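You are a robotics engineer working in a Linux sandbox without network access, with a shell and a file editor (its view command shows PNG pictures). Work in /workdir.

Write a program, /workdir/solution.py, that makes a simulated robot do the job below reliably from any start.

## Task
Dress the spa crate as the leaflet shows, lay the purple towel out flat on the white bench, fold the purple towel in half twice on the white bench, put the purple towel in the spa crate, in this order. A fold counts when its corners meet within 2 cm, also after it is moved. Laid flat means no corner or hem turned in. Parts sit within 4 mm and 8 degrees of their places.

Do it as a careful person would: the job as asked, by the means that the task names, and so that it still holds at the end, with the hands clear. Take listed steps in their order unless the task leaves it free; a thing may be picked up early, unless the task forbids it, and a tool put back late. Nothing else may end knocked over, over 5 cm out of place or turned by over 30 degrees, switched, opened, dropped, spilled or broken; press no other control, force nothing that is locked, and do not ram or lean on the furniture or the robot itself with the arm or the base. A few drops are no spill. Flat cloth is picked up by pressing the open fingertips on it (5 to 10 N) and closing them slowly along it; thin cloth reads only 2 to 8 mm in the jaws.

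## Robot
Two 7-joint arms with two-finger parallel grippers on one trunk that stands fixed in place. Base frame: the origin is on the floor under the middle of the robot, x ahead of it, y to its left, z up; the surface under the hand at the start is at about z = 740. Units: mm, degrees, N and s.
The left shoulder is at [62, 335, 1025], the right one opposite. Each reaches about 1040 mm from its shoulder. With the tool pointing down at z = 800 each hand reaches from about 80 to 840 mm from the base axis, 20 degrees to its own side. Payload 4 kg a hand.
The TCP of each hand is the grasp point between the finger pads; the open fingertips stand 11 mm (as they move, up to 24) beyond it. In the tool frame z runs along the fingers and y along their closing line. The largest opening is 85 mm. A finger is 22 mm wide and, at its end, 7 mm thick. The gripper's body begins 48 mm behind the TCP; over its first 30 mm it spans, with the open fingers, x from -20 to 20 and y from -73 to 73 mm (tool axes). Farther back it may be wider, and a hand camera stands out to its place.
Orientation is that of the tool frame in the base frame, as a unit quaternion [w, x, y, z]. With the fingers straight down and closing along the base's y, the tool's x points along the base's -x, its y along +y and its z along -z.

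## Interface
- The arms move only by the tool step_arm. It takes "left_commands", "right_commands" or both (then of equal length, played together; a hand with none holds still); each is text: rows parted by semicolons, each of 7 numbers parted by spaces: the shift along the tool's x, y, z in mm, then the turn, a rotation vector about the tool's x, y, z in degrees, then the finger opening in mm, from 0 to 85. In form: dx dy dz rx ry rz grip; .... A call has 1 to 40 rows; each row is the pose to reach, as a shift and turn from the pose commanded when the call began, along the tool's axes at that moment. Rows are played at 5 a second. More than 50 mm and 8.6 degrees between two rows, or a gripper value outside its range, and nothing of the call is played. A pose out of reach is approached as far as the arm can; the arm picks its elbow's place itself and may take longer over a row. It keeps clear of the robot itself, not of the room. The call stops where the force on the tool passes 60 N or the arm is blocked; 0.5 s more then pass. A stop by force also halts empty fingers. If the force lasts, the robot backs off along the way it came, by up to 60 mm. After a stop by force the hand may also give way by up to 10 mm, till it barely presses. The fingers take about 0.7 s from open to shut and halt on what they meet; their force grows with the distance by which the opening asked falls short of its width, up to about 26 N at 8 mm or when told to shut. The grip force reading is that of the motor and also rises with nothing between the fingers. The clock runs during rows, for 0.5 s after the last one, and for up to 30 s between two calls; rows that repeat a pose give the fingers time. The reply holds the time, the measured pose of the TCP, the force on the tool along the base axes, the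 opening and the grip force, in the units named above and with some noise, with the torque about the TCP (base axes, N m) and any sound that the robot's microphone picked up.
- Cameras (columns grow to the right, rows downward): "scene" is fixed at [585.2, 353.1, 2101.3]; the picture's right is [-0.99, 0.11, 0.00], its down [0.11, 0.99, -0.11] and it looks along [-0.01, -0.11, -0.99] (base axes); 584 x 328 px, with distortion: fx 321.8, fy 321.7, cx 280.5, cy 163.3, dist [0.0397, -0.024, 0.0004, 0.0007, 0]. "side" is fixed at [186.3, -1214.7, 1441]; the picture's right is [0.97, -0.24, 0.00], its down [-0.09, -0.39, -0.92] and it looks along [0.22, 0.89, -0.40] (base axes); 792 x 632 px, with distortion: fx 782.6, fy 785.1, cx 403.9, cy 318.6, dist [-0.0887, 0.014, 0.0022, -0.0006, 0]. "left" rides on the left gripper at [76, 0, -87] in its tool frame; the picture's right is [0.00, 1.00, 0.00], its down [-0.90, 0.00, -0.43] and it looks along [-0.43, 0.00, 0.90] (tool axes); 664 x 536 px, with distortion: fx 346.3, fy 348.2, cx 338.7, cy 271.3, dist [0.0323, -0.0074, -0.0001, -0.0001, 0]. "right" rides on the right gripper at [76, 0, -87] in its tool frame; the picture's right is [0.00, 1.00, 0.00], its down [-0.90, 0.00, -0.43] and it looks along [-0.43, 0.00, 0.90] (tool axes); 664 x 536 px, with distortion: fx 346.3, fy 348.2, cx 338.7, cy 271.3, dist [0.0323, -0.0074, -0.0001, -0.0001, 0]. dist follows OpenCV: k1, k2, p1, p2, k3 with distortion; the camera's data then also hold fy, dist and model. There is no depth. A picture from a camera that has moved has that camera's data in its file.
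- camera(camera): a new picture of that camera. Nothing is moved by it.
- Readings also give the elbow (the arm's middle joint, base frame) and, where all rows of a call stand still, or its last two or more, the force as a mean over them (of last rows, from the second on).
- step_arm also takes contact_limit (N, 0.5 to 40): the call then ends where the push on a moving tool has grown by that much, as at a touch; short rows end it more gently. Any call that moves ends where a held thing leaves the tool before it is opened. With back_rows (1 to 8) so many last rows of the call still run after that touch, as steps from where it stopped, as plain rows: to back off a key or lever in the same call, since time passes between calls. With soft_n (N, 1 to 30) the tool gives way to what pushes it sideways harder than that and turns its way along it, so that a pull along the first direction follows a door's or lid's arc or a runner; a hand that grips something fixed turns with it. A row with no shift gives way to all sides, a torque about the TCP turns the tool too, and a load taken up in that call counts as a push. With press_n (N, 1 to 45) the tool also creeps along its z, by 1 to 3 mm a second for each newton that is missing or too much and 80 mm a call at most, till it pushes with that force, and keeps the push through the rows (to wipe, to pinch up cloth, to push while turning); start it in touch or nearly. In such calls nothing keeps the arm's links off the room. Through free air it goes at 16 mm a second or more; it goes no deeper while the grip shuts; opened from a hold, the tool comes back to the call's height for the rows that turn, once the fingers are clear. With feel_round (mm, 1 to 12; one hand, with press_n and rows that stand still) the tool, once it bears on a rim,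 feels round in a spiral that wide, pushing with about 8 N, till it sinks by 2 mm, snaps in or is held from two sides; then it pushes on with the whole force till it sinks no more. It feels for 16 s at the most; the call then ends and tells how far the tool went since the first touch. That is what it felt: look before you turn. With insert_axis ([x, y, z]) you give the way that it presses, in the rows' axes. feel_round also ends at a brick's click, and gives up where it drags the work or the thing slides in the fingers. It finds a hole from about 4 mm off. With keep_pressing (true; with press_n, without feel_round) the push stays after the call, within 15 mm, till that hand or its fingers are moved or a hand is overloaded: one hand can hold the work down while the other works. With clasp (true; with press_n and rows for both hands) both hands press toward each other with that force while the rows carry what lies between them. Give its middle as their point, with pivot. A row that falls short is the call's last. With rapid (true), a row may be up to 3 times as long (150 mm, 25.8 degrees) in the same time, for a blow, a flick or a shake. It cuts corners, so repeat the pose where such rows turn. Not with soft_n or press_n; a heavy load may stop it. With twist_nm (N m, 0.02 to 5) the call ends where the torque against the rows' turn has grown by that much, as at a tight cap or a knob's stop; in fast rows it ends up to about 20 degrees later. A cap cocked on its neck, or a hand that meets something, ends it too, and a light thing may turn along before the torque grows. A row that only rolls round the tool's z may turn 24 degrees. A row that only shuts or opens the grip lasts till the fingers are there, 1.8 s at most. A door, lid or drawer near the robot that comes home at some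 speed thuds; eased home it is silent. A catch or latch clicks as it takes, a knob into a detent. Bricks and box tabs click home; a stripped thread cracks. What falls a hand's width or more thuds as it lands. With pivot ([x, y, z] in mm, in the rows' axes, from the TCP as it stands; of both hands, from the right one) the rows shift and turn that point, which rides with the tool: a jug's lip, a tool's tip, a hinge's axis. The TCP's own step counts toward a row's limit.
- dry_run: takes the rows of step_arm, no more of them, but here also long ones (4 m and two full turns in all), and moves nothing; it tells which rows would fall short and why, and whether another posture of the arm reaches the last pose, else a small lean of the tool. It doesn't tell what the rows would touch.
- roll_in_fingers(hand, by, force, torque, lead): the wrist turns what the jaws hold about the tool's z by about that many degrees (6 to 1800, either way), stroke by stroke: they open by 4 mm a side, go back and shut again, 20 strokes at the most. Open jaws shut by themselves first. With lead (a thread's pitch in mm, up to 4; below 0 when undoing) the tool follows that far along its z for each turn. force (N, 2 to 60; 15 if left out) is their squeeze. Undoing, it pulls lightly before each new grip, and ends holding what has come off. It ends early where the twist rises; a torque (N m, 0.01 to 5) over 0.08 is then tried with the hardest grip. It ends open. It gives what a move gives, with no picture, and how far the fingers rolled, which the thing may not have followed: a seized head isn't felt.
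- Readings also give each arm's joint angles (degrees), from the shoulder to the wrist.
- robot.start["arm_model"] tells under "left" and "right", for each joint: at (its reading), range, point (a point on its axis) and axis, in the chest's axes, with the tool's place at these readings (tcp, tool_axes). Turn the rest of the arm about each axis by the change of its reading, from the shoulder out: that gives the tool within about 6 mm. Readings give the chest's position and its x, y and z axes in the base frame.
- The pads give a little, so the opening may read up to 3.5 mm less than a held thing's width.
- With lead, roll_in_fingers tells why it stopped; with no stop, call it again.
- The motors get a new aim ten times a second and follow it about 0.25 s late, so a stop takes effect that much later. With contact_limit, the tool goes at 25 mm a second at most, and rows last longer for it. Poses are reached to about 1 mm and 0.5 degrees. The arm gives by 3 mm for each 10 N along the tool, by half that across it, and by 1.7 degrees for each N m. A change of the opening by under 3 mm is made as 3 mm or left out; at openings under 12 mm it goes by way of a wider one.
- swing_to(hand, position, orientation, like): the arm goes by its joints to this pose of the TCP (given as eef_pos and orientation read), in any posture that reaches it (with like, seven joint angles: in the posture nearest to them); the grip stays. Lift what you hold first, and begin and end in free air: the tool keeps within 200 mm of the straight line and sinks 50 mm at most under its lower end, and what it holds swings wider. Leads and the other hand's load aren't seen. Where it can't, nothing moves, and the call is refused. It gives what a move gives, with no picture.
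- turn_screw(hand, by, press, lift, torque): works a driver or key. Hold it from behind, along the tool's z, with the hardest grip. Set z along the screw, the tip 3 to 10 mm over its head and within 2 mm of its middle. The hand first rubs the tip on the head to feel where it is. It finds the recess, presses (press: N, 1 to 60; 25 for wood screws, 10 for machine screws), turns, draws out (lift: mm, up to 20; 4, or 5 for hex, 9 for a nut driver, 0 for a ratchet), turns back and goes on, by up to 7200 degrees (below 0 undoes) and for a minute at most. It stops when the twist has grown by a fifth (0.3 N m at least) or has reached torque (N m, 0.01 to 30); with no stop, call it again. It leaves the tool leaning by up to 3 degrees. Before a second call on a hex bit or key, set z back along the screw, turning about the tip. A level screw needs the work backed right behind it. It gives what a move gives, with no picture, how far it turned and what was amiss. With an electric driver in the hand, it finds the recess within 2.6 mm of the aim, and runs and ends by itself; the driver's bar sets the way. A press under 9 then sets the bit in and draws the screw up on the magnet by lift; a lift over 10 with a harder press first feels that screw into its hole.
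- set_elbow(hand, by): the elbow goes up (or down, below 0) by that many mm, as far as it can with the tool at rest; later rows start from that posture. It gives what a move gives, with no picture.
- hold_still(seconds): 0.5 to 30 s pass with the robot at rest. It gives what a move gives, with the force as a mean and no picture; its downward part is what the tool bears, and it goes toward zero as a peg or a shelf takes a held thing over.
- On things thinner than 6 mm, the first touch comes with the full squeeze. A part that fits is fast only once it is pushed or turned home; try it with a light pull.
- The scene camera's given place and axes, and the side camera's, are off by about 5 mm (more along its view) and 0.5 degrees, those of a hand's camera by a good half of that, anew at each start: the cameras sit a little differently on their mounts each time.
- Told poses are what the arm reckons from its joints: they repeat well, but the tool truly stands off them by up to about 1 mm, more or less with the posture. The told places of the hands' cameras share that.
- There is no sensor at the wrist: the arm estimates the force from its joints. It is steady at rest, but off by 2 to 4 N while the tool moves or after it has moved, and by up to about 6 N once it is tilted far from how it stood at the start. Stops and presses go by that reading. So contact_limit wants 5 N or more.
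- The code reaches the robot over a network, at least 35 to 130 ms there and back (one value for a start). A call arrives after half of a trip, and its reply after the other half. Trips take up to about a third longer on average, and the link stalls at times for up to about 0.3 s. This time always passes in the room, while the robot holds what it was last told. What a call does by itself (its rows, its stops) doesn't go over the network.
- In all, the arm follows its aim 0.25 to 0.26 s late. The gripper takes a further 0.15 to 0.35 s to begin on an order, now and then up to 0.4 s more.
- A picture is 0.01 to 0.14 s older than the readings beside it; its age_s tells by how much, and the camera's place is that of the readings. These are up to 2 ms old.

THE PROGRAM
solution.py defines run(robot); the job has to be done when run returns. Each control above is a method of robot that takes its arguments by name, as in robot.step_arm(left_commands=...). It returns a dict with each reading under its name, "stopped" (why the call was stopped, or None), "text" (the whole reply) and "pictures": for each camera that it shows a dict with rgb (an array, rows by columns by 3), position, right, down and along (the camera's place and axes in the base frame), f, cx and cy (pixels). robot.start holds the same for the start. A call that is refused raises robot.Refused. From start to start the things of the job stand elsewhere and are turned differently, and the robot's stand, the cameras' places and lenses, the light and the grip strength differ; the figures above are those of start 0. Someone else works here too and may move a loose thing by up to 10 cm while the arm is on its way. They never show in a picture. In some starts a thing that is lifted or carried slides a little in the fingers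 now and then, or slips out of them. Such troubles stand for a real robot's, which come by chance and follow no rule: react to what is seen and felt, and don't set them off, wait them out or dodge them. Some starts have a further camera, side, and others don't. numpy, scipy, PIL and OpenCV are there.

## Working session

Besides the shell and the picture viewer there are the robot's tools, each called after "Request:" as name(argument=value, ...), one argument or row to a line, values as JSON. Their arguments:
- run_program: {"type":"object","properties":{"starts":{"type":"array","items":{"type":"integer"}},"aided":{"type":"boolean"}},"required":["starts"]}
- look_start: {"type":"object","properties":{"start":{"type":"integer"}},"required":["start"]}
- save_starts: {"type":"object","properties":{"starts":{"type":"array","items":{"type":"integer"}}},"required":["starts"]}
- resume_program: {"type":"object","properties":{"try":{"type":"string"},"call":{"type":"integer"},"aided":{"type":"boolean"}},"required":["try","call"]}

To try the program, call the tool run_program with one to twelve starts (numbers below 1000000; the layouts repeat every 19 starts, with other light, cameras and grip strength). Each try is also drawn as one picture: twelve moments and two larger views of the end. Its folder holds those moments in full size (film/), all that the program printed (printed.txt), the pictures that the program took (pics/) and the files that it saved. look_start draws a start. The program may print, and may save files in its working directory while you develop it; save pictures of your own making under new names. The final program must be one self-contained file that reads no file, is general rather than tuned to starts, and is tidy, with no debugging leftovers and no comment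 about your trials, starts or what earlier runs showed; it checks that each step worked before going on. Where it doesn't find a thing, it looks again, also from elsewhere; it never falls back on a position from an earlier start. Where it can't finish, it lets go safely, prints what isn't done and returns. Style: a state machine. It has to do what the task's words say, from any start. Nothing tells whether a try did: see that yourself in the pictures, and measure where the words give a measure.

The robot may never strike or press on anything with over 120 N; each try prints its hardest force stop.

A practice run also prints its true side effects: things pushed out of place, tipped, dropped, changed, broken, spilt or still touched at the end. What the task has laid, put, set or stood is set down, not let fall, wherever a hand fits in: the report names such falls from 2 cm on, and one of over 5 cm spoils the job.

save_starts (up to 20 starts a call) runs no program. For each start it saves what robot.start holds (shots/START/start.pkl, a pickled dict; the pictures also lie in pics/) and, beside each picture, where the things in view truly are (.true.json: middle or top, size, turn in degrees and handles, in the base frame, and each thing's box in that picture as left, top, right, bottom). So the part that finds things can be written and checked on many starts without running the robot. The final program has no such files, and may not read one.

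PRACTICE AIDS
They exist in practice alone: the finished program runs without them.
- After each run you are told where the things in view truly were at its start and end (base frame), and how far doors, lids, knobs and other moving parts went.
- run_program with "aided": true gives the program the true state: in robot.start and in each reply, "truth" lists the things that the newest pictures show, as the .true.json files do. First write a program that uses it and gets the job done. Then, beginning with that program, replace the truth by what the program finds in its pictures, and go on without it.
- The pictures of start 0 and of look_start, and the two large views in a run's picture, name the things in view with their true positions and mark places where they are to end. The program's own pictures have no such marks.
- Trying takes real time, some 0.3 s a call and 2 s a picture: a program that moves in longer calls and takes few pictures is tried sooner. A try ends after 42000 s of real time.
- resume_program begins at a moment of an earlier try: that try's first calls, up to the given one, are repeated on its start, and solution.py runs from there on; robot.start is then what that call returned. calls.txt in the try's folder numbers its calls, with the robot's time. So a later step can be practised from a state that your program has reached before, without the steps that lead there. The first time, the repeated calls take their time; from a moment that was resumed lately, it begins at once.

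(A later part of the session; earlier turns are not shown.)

```bash
cd /workdir && wc -l src/* exp.py solution.py && cat exp.py && cat src/h_fold.py
```

```text
   175 src/a_base.py
   181 src/b_view.py
    93 src/c_crate.py
   226 src/d_parts.py
   249 src/e_plan.py
   345 src/e_towel.py
   157 src/f_rig.py
   342 src/g_dress.py
   448 src/h_fold.py
   160 src/x_dbg.py
     4 src/x_ids.py
    10 src/y_run.py
     3 exp.py
  2379 solution.py
  4772 total
def run(robot):
    job = Job(Spy(robot))
    drive(job, job.survey, 1150); dress_report(); log('END t=%.0f' % job.rig.robot.t, tw(), gaps())


# ---------------------------------------------------------------- the job: the towel

HANG = np.array([520.0, 385.0, 1375.0])
CATCH = np.array([550.0, 400.0, 910.0])
CATCH_AXES = tool_axes(88, 72)
TUNE = dict(rest3=16, bite3=64, inset3=40, z3=10, lean3=-15, tip3=15)


class Lost(Exception):
    """The towel is not where it was seen, or not in the fingers."""


class TowelHands(Lookout):
    """Seeing, taking, carrying and laying down cloth."""

    def obstacles(self):
        return [*SURROUNDINGS, *self.scene.things()]

    def see_towel(self):
        """Looks from two sides, or more, until the whole outline shows."""
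        views = []
        for _ in range(6):
            place = at(np.clip(self.towel_place[:2], (380, -50), (700, 600)), BENCH_Z)
            views = views[-2:] + [self.view("left", place, 520, 12, views[-2:], grip=85)]
            outline = Outline(views)
            if outline.area and outline.whole and len(views) > 1:
                self.outline, self.towel_place = outline, outline.middle
                return outline
            if not outline.area:
                self.park(*HANDS)
                outline, views = Outline([self.rig.look("scene")]), []
            self.towel_place = 0.6 * outline.middle + 0.4 * outline.unseen if outline.area else at((450, 500), BENCH_Z)
        raise GiveUp("the towel doesn't show")

    def pinch(self, pinches, least=1.5):
        """Presses the open fingers on the cloth and sweeps the outer finger up to the inner one."""
        rig, rows = self.rig, {}
        for hand, pinch in pinches.items():
            there = rig.travel({hand: pinch.tool(pinch.opening).moved(80 * UP)}, CLEAR_Z + 35, self.scene.solids(), pinch.opening)
            if not there or self.outline.mismatch(rig.look(hand), pinch.spot) > 0.2:
                raise Lost
            rows[hand] = [(pinch.tool(pinch.opening).moved(z * UP), pinch.opening) for z in (55, 37, 23, 13, 6, 1, -1, -1)]
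        rig.play(rows)
        for hand, pinch in pinches.items():
            start, shut = rig.pose(hand) @ pinch.tool(pinch.opening).inv(), 4 + 0.6 * pinch.rest
            widths = np.linspace(pinch.opening, shut + 8, int(pinch.opening - shut - 8) // 6 + 1)[1:]
            steps = [(width, width) for width in widths] + [(shut + more, 0) for more in (4, 1, 0, 0)]
            rows[hand] = [(start @ pinch.tool(width), grip) for width, grip in steps]
        rig.play(rows)
        self.check_hold(*pinches, least=least)
        rig.together({hand: [rig.pose(hand).moved(28 * UP)] for hand in pinches}, 14)

    def check_hold(self, *hands, least=0.8):
        if min(map(self.rig.opening, hands)) < least:
            raise Lost

    def carry(self, paths, step=25.0):
        """Carries cloth along {hand: [(point, the camera's side, swing), ...]}."""
        rig, poses = self.rig, {hand: [] for hand in paths}
        for hand, path in paths.items():
            pose = rig.pose(hand)
            for point, side, swing in path:
                pose = carry_pose(rig.arms[hand], self.obstacles(), point, side, swing, 45 * (point[2] < BENCH_Z + 35), pose)[0]
                poses[hand].append(pose)
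        for _ in range(3):
            stopped = rig.together(poses, step)
            self.check_hold(*paths)
            if not stopped:
                return
            if "left the tool" not in stopped:
                break
            first = np.argmin(sum(norm(Pose.stack(poses[hand]).p - rig.pose(hand).p) for hand in poses))
            poses = {hand: poses[hand][first:] for hand in poses}
        raise Lost

    def held_point(self, hand):
        return self.rig.pose(hand).apply(tip_reach(0) * UP)

    def release(self, ways, opening, tip=0.0):
        """One finger stays put on the cloth while the other opens along the hand's way and lets the edge down; then both rise."""
        rig, rows = self.rig, {}
        for hand, way in ways.items():
            here, now = rig.pose(hand), rig.opening(hand)
            rear, wide = -np.sign(here.R[:, 1] @ way), max(opening, now + 20)
            pin, widths = here.apply((0, rear * now / 2, tip_reach(now))), np.arange(max(13, now + 4), wide + 5, 5).clip(0, 85)
            rows[hand] = []
            for width in [widths[0], *widths, widths[-1], widths[-1]]:
                axes = from_rotvec(np.cross(way, UP) * tip * (width - now) / (wide - now)) @ here.R
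                rows[hand].append((Pose(pin - axes @ (0, rear * width / 2, tip_reach(width)), axes), width))
        rig.play(rows)
        rig.play({hand: [(track[-1][0].moved(z * UP), track[-1][1]) for z in (4, 10, 20, 35, 55, 80, 110)] for hand, track in rows.items()})

    def drop_hold(self, hand):
        self.release({hand: unit(at(self.rig.pose(hand).R[:, 1], 0))}, self.rig.opening(hand) + 30, 12)

    def lay(self, frame, span, depth, flanks):
        """Trails the cloth that hangs between the hands out on the bench, and lets go."""
        trail = frame.R[:, 0]

        def paths(stations, swing):
            return {hand: [(frame.apply((back, side * span / 2, height)), frame.yaw + flanks[hand], swing * trail)
                           for back, height in stations] for hand, side in zip(HANDS, (1, -1))}

        stations = lay_path(depth)
        self.carry(paths(stations[:1] + (0, 25), 10), 35)
        self.rig.note(self.rig.robot.hold_still(seconds=1.0))
        self.carry(paths(stations, 10))
        self.release({hand: -trail for hand in HANDS}, BITE + 13, 12)
        self.towel_place = frame.apply((depth / 2, 0, 0))

    def lay_down(self):
        """Lays down what the hands still hold of the towel, and lifts them clear."""
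        rig = self.rig
        shut = [hand for hand in HANDS if rig.grip[hand] == 0]
        holding = [hand for hand in shut if rig.opening(hand) > 0.8]
        high = any(self.held_point(hand)[2] > BENCH_Z + 40 for hand in holding)
        for hand in HANDS:
            if hand in shut and not (high and hand == holding[0]):
                self.drop_hold(hand)
            if high and hand != holding[0]:
                self.park(hand)
        if high:
            hand = holding[0]
            point, side = self.held_point(hand), bearing(rig.pose(hand).R[:, 1]) + 90
            for point in (at(point, max(point[2], 1000)), at((520, 470), 1000), at((330, 440), BENCH_Z + 15)):
                rig.move(hand, carry_pose(rig.arms[hand], self.obstacles(), point, side)[0], step=30)
            self.drop_hold(hand)
            self.towel_place = at((450, 460), BENCH_Z)


class Folder(TowelHands):
    """The states that spread the towel, fold it and put it in the crate."""

    folds, laid_areas, meetings, stowed = 0, (), (), None

    def let_down(self):
        self.lay_down()
        return self.study

    def study(self):
        """Chooses the next step from the towel's outline."""
        self.count("handling the towel", 40)
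        outline = self.see_towel()
        if self.scene.crate_holds(outline.middle):
            return self.check_stowed
        if self.folds and outline.is_folded(self.folds) and not self.meetings:
            return self.fold_across if self.folds == 1 else self.stow
        self.folds = 0
        if outline.is_flat():
            return self.fold_lengthwise
        self.pair, doubt = outline.long_edge()
        stuck = len(self.laid_areas) > 1 and outline.area < min(self.laid_areas[-2] + 4000, 0.9 * LONG * SHORT)
        return self.spread if doubt < 3 and outline.area > 0.42 * LONG * SHORT and not stuck else self.hang

    def hang(self):
        """Takes the tip that stands out the most and holds the towel up by it."""
        rig, outline, options = self.rig, self.outline, []
        for tip in outline.tips:
            pinch = plan_pinch(rig.arms["left"], self.obstacles(), tip.place + 44 * tip.inward, -tip.inward, 52, turns=(0, 25, -25))
            spot = tuple(np.round(tip.place[:2] / 40))
            options.append((pinch.merit + norm(tip.place - outline.middle) - 0.5 * max(tip.angle - 95, 0) - 40 * self.tries[spot], spot, pinch))
        _, spot, pinch = max(options, key=lambda option: option[0])
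        self.tries[spot] += 1
        self.pinch({"left": pinch})
        rig.shift("left", 45 * UP, step=20)
        return self.hold_up

    def hold_up(self):
        self.check_hold("left")
        self.rig.travel({"left": finger_pose(HANG, tool_axes(10, 35))}, 0, self.scene.solids(), step=35)
        self.check_hold("left")
        return self.catch

    def catch(self):
        """The lowest point of the hanging towel is a corner: the right hand takes it."""
        rig, solids, low, offsets = self.rig, self.scene.solids(), CATCH + 20 * UP, [105, -70]
        ahead, beside = unit(at(CATCH_AXES[:, 2], 0)), CATCH_AXES[:, 1]
        for _ in range(4):
            views, held = [], self.held_point("left")
            for offset in offsets:
                rig.travel({"right": Pose(low - 185 * ahead + offset * beside + 85 * UP, CATCH_AXES)}, 0, solids, 85)
                views.append(rig.look("right"))
            self.check_hold("left")
            seen, offsets = lowest_point(views, held), offsets[::-1]
            if seen is None:
                low = at(held, 930 + 90 * (low[2] < 980))
                continue
            low, tool = seen, Pose(seen + 28 * UP, CATCH_AXES).backed(-6)
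            path = [tool.backed(110).moved(-20 * UP), tool.backed(20).moved(-15 * UP), tool]
            top = at(held + CATCH - low, min(held[2] + CATCH[2] - low[2], HANG[2]))
            if comfort(rig.arms["right"], Pose.stack(path), 85, solids).min() < -10 and norm(top - held) > 25:
                self.carry({"left": [(top, 10, 0 * UP)]}, 10)
                low = low + top - held
            else:
                rig.move("right", *path, step=20, rest=1)
                rig.set_grip("right", 16, rows=6)
                rig.set_grip("right", 0)
                if rig.opening("right") > 1.5:
                    return self.lay_out
                rig.set_grip("right", 85)
                rig.move("right", path[0], step=20)
            rig.note(rig.robot.hold_still(seconds=4.0))
        raise Lost

    def lay_out(self):
        """Lays the towel down between the two points that the hands have taken."""
        rig = self.rig
        span, depth = norm(self.held_point("left") - self.held_point("right")) - 5, LONG * SHORT / DIAGONAL
        frame = plan_lay(rig.arms, self.scene, np.array([(-25, -span / 2 - 20), (depth, -100), (depth, 100), (-25, span / 2 + 20)]))
        self.lay(frame, span, depth, {"left": 0, "right": 90})
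        self.laid_areas, self.tries["taking a hem"] = (), 0
        return self.study

    def spread(self):
        """Takes the two ends of a long hem and lays the towel out from it."""
        rig, tips = self.rig, sorted(self.pair, key=lambda tip: -tip.place @ heading(80))
        along, depth = unit(tips[0].place - tips[1].place), SHORT - BITE
        inward = np.cross(UP, along) * np.sign(np.cross(UP, along) @ (self.outline.middle - tips[0].place))
        insets = [np.clip(40 / np.tan(np.radians(min(tip.angle, 89))), 22, 45) for tip in tips]
        span = min(norm(tips[0].place - tips[1].place) + 14, LONG) - sum(insets)
        frame = plan_lay(rig.arms, self.scene, np.array([(-BITE, -LONG / 2), (depth, -LONG / 2), (depth, LONG / 2), (-BITE, LONG / 2)]))
        pinches = {}
        for hand, tip, inset, side in zip(HANDS, tips, insets, (1, -1)):
            hem = tip.arm(-side * along)
            square = np.cross(UP, hem) * np.sign(np.cross(UP, hem) @ tip.inward)
            turned = turn(UP, frame.yaw + 90 - bearing(along)) @ -square
            later = [(frame.apply((back, side * span / 2, height)), turned) for back, height in lay_path(depth)[[0, -1]]]
            pinches[hand] = plan_pinch(rig.arms[hand], self.obstacles(), tip.place + inset * hem + BITE * square, -square, BITE + 11,
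                                       turns=(0, 20, -20), later=later)
        self.tries["taking a hem"] += 1
        if min(pinch.merit for pinch in pinches.values()) < -50 or self.tries["taking a hem"] > 3:
            return self.hang
        self.pinch(pinches)
        del self.tries["taking a hem"]
        flanks = {hand: 90 * np.round(wrap(pinches[hand].side - bearing(along) + 90) / 90) for hand in HANDS}
        if max(tip.flaw for tip in tips) > 1:
            high = int(tips[1].angle < tips[0].angle)
            low = frame.apply((170, (2 * high - 1) * 70, 110))
            points = {HANDS[1 - high]: low, HANDS[high]: low + (1 - 2 * high) * 150 * frame.R[:, 1] + 290 * UP}
            self.carry({hand: [(points[hand], frame.yaw + flanks[hand], 0 * UP)] for hand in HANDS}, 35)
        self.lay(frame, span, depth, flanks)
        self.laid_areas += (self.outline.area,)
        return self.study

    def fold_lengthwise(self):
        """Both hands take the near corners to the far ones. The upper half goes a little to the left, as the next fold shifts it back."""
        rig, (frame, _), tips = self.rig, self.outline.box, self.outline.corners()
        ahead, left = frame.R.T[:2]
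        meetings, pinches, paths = {}, {}, {}
        for hand, side, near, far, shift in zip(HANDS, (1, -1), tips[1::-1], tips[:1:-1], (5, -11)):
            meetings[hand] = Meeting(np.array([ahead, side * left]), far.place, (-1, shift))
            spot = near.place + INSET * near.arm(-side * left) + BITE * near.arm(ahead)
            pinches[hand] = plan_pinch(rig.arms[hand], self.obstacles(), spot, -ahead, BITE + 11, later=[(spot + 205 * ahead, -ahead)])
        self.pinch(pinches)
        self.carry({hand: [(pinch.spot + way * ahead + height * UP, pinch.side, 0 * UP) for way, height in ((22, 40), (100, 90), (145, 74))]
                    for hand, pinch in pinches.items()}, 18)
        for hand, side, flap in zip(HANDS, (1, -1), (29, 42)):
            self.see_under(hand, meetings[hand], CLOTH_Z, 35)
            goal = meetings[hand].under + (8 - side * INSET) * left - flap * ahead
            paths[hand] = [(goal - back * ahead + height * UP, pinches[hand].side, lean * ahead)
                           for back, height, lean in ((12, 38, 10), (0, 17, 16), (0, 6, 16))]
        self.carry(paths, 18)
        self.release({hand: ahead for hand in HANDS}, 44)
        self.folds, self.meetings, self.towel_place = 1, [meetings["right"], meetings["left"]], frame.apply((SHORT / 4, 0, 0))
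        return self.measure_fold

    def see_under(self, hand, meeting, z, within):
        """Sees where the lower corner lies while the upper one is held up; tells whether it showed."""
        seen = Outline([self.rig.look(hand)], z).square_corner(meeting.under, meeting.outs, within)
        meeting.under = meeting.under if seen is None else seen
        return seen is not None

    def see_layers(self, meeting, floor=0):
        """Looks down on corners that meet and notes the top one; gives how far the others stand out from under it, or None."""
        top_z = BENCH_Z + floor + 11 * self.folds
        view = self.view("left", at(meeting.under, top_z), 250, 0)
        seen = layer_corners(view, meeting.under, meeting.outs, top_z, top_z - 6 * self.folds)
        if seen is None:
            return None
        self.outline, meeting.top = Outline([view], top_z - 3), seen[0]
        return meeting.outs @ (seen[1] - seen[0])

    def measure_fold(self):
        """Measures how well the corners of the last fold meet."""
        if not self.meetings:
            return self.study
        meeting = self.meetings[0]
        proud = self.see_layers(meeting)
        if proud is None:
            return self.start_over
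        off = meeting.outs @ (meeting.top - meeting.under)
        if self.folds == 1:
            off = np.where(proud > 3, -proud, off)
            meeting.under = meeting.top - off @ meeting.outs
        else:
            off += np.clip(proud / 2, 0, (5, 3))
        meeting.miss = off - meeting.aim
        if norm(meeting.miss / (6, 8)) > 1 + 0.15 * meeting.tries:
            return self.lay_again if meeting.tries < 4 else self.start_over
        if self.folds == 2 and norm(proud) > 17:
            return self.start_over
        del self.meetings[0]
        return self.measure_fold

    def lay_again(self):
        """Pinches the upper half alone, by its corner, and lays that on the lower corner."""
        rig, meeting, ply = self.rig, self.meetings[0], PLIES[self.folds]
        meeting.tries += 1
        out, goal = meeting.outs[0], meeting.top
        spot = meeting.top - np.array(ply.hold) @ meeting.outs + (ply.pinch + meeting.higher) * UP
        pinch = plan_pinch(rig.arms["left"], self.obstacles(), spot, out, ply.hold[0] + 11, ply.rest)
        self.pinch({"left": pinch}, least=0)
        reads = rig.opening("left")
        if ply.reads[0] < reads < ply.reads[1]:
            before = meeting.under
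            self.carry({"left": [(spot - 12 * self.folds * out + 38 * UP, pinch.side, 0 * UP)]}, 18)
            self.see_under("left", meeting, BENCH_Z + ply.base - 2, 20)
            goal = meeting.top - meeting.miss @ meeting.outs + meeting.under - before
        else:
            meeting.higher += 1.5 if reads > ply.reads[0] else -1.5
        if reads > 1.5:
            goal = goal - np.array(ply.lands) @ meeting.outs + ply.lay * UP
            self.carry({"left": [(goal - back * out + height * UP, pinch.side, lean * out)
                                 for back, height, lean in ((8, 28, 7), (0, 11, 12), (0, 0, 12))]}, 18)
        self.release({"left": out}, ply.hold[0] + 9)
        return self.measure_fold

    def start_over(self):
        self.count("folding the towel", 8)
        self.folds = 0
        self.see_towel()
        return self.hang

    def fold_across(self):
        """The left hand takes the strip's near end, draws the strip toward the crate as it lifts, and lays it on the far end."""
        arm, (ahead, left) = self.rig.arms["left"], self.outline.box[0].R.T[:2]
        meeting = Meeting(np.array([left, ahead]), self.outline.corner((1, 1)) - 110 * left, (-2, 0))
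        spot = self.outline.corner((1, -1)) - 55 * ahead + 52 * left
        pinch = plan_pinch(arm, self.obstacles(), spot, -left, 65, 7, later=[(spot + 200 * left + 25 * UP, -left)])
        self.pinch({"left": pinch}, least=5)
        self.carry({"left": [(spot + way * left + height * UP, pinch.side, 0 * UP) for way, height in ((0, 175), (120, 150))]}, 20)
        if not self.see_under("left", meeting, CLOTH_Z + 6, 70):
            raise Lost
        meeting.under = meeting.under - 6 * left
        goal = meeting.under - 52 * ahead - 53 * left
        self.carry({"left": [(goal - back * left + height * UP, pinch.side, lean * left)
                             for back, height, lean in ((100, 125, 0), (20, 60, 8), (0, 29, 14), (0, 15, 14))]}, 15)
        self.release({"left": left}, 65)
        self.folds, self.meetings, self.towel_place = 2, [meeting], goal - 60 * left
        return self.measure_fold

    def stow(self):
        """Takes the folded towel where its corners meet, and trails it into the crate."""
        rig, arm, (frame, size) = self.rig, self.rig.arms["left"], self.outline.box
        tail, inset = TUNE["bite3"], TUNE["inset3"]
        hold = Pose(frame.inv().apply(self.outline.corner((1, 1))) - (inset, tail, 0), turn(UP, 90))
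        start, depth = frame @ hold, hold.p[1] + size[1] / 2
        self.watch_crate("left")
        solids, options = self.obstacles(), []
        for yaw, across in product((0, 180), (20, 30, 40)):
            place = Pose((across, 3, FLOOR), turn(UP, yaw)) @ hold
            goal = self.scene.crate @ place
            later = [(goal.apply(point), goal.R[:, 0]) for point in ((0, 0, 15), (-depth, 0, 330))]
            pinch = plan_pinch(arm, solids, start.p, start.R[:, 0], tail + 13, TUNE["rest3"], later=later)
            options.append((pinch.merit - 0.4 * abs(across - 30) - 0.05 * yaw, pinch, place))
        _, pinch, place = max(options, key=lambda option: option[0])
        self.pinch({"left": pinch}, least=11)
        self.carry({"left": [(start.apply((70 - depth, 0, depth + more)), pinch.side, 0 * UP) for more in (0, 160)]}, 20)
        for _ in range(3):
            goal = self.scene.crate @ place
            side = pinch.side + wrap(goal.yaw - start.yaw)
            over = carry_pose(arm, solids, goal.apply((12 - depth, 0, depth + 155)), side)[0]
            self.towel_place = goal.p
            rig.travel({"left": over}, 0, solids, step=25)
            self.check_hold("left")
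            view = rig.look("left")
            if not (self.crate_has_moved(view) and self.follow_crate(view)):
                break
        stations = (depth - 12, depth + 50), (depth - 12, depth + 5), (depth - 50, depth - 25), (50, 60), (6, 28), (0, TUNE["z3"])
        self.carry({"left": [(goal.apply((-back, 0, height)), side, TUNE["lean3"] * (back < 51) * goal.R[:, 0]) for back, height in stations]}, 15)
        self.release({"left": goal.R[:, 0]}, tail - 12, TUNE["tip3"])
        self.towel_place = self.scene.crate.p
        self.stowed = Meeting(goal.R.T[:2] * [[1], [-1]], goal.apply((tail - 8, -inset, 0)))
        return self.study

    def check_stowed(self):
        """Sees that the towel lies within the crate's walls, still folded."""
        self.watch_crate("left")
        outline = self.outline
        if self.stowed and self.folds == 2 and outline.is_folded(2) and self.scene.crate_holds(outline.rim):
            proud = self.see_layers(self.stowed, FLOOR)
            if proud is not None and norm(proud) < 18:
                return self.check_job
        self.outline, self.stowed = outline, None
        return self.fetch

    def fetch(self):
        """Takes the towel out of the crate again by its middle."""
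        self.count("putting the towel in the crate", 4)
        outline, self.folds = self.outline, 0
        spot = at(outline.grid.xy.reshape(-1, 2)[outline.depth.argmax()], BENCH_Z + FLOOR + 8)
        pinch = plan_pinch(self.rig.arms["left"], self.obstacles(), spot, outline.box[0].R[:, 1], 50, turns=(0, 90, 180, -90))
        self.pinch({"left": pinch})
        self.carry({"left": [(spot + height * UP, pinch.side, 0 * UP) for height in (250, 350)]}, 20)
        return self.let_down


# ---------------------------------------------------------------- the job as a whole

class Job(Dresser, Folder):
    """Runs the states, one after the other, from the survey to the last check."""

    def turn_to_towel(self):
        if self.scene.towel:
            self.towel_place, self.scene.towel = self.scene.towel.pose.p, None
        return self.study

    def check_job(self):
        """Sees that the parts have stayed in their places while the towel was handled."""
        views = []
        for part in PARTS:
            if not self.confirm(part, "left", views):
                self.count("keeping the crate dressed", 2)
                return self.choose_part
        self.park(*HANDS)
        return None

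    def let_all_go(self):
        """Sets down whatever the hands hold, and takes them away."""
        if self.loaded:
            self.put_back()
        else:
            self.lay_down()
        self.park(*HANDS)

    def undone(self):
        steps = ["placing the " + part.name for part in PARTS if part not in self.scene.seated]
        return steps + ["laying the towel flat and folding it", "the second fold"][self.folds:] + ["putting the towel in the crate"] * (not self.stowed)

    def run(self):
        state = self.survey
        while state:
            try:
                state = state()
            except Lost:
                state = self.let_down
```

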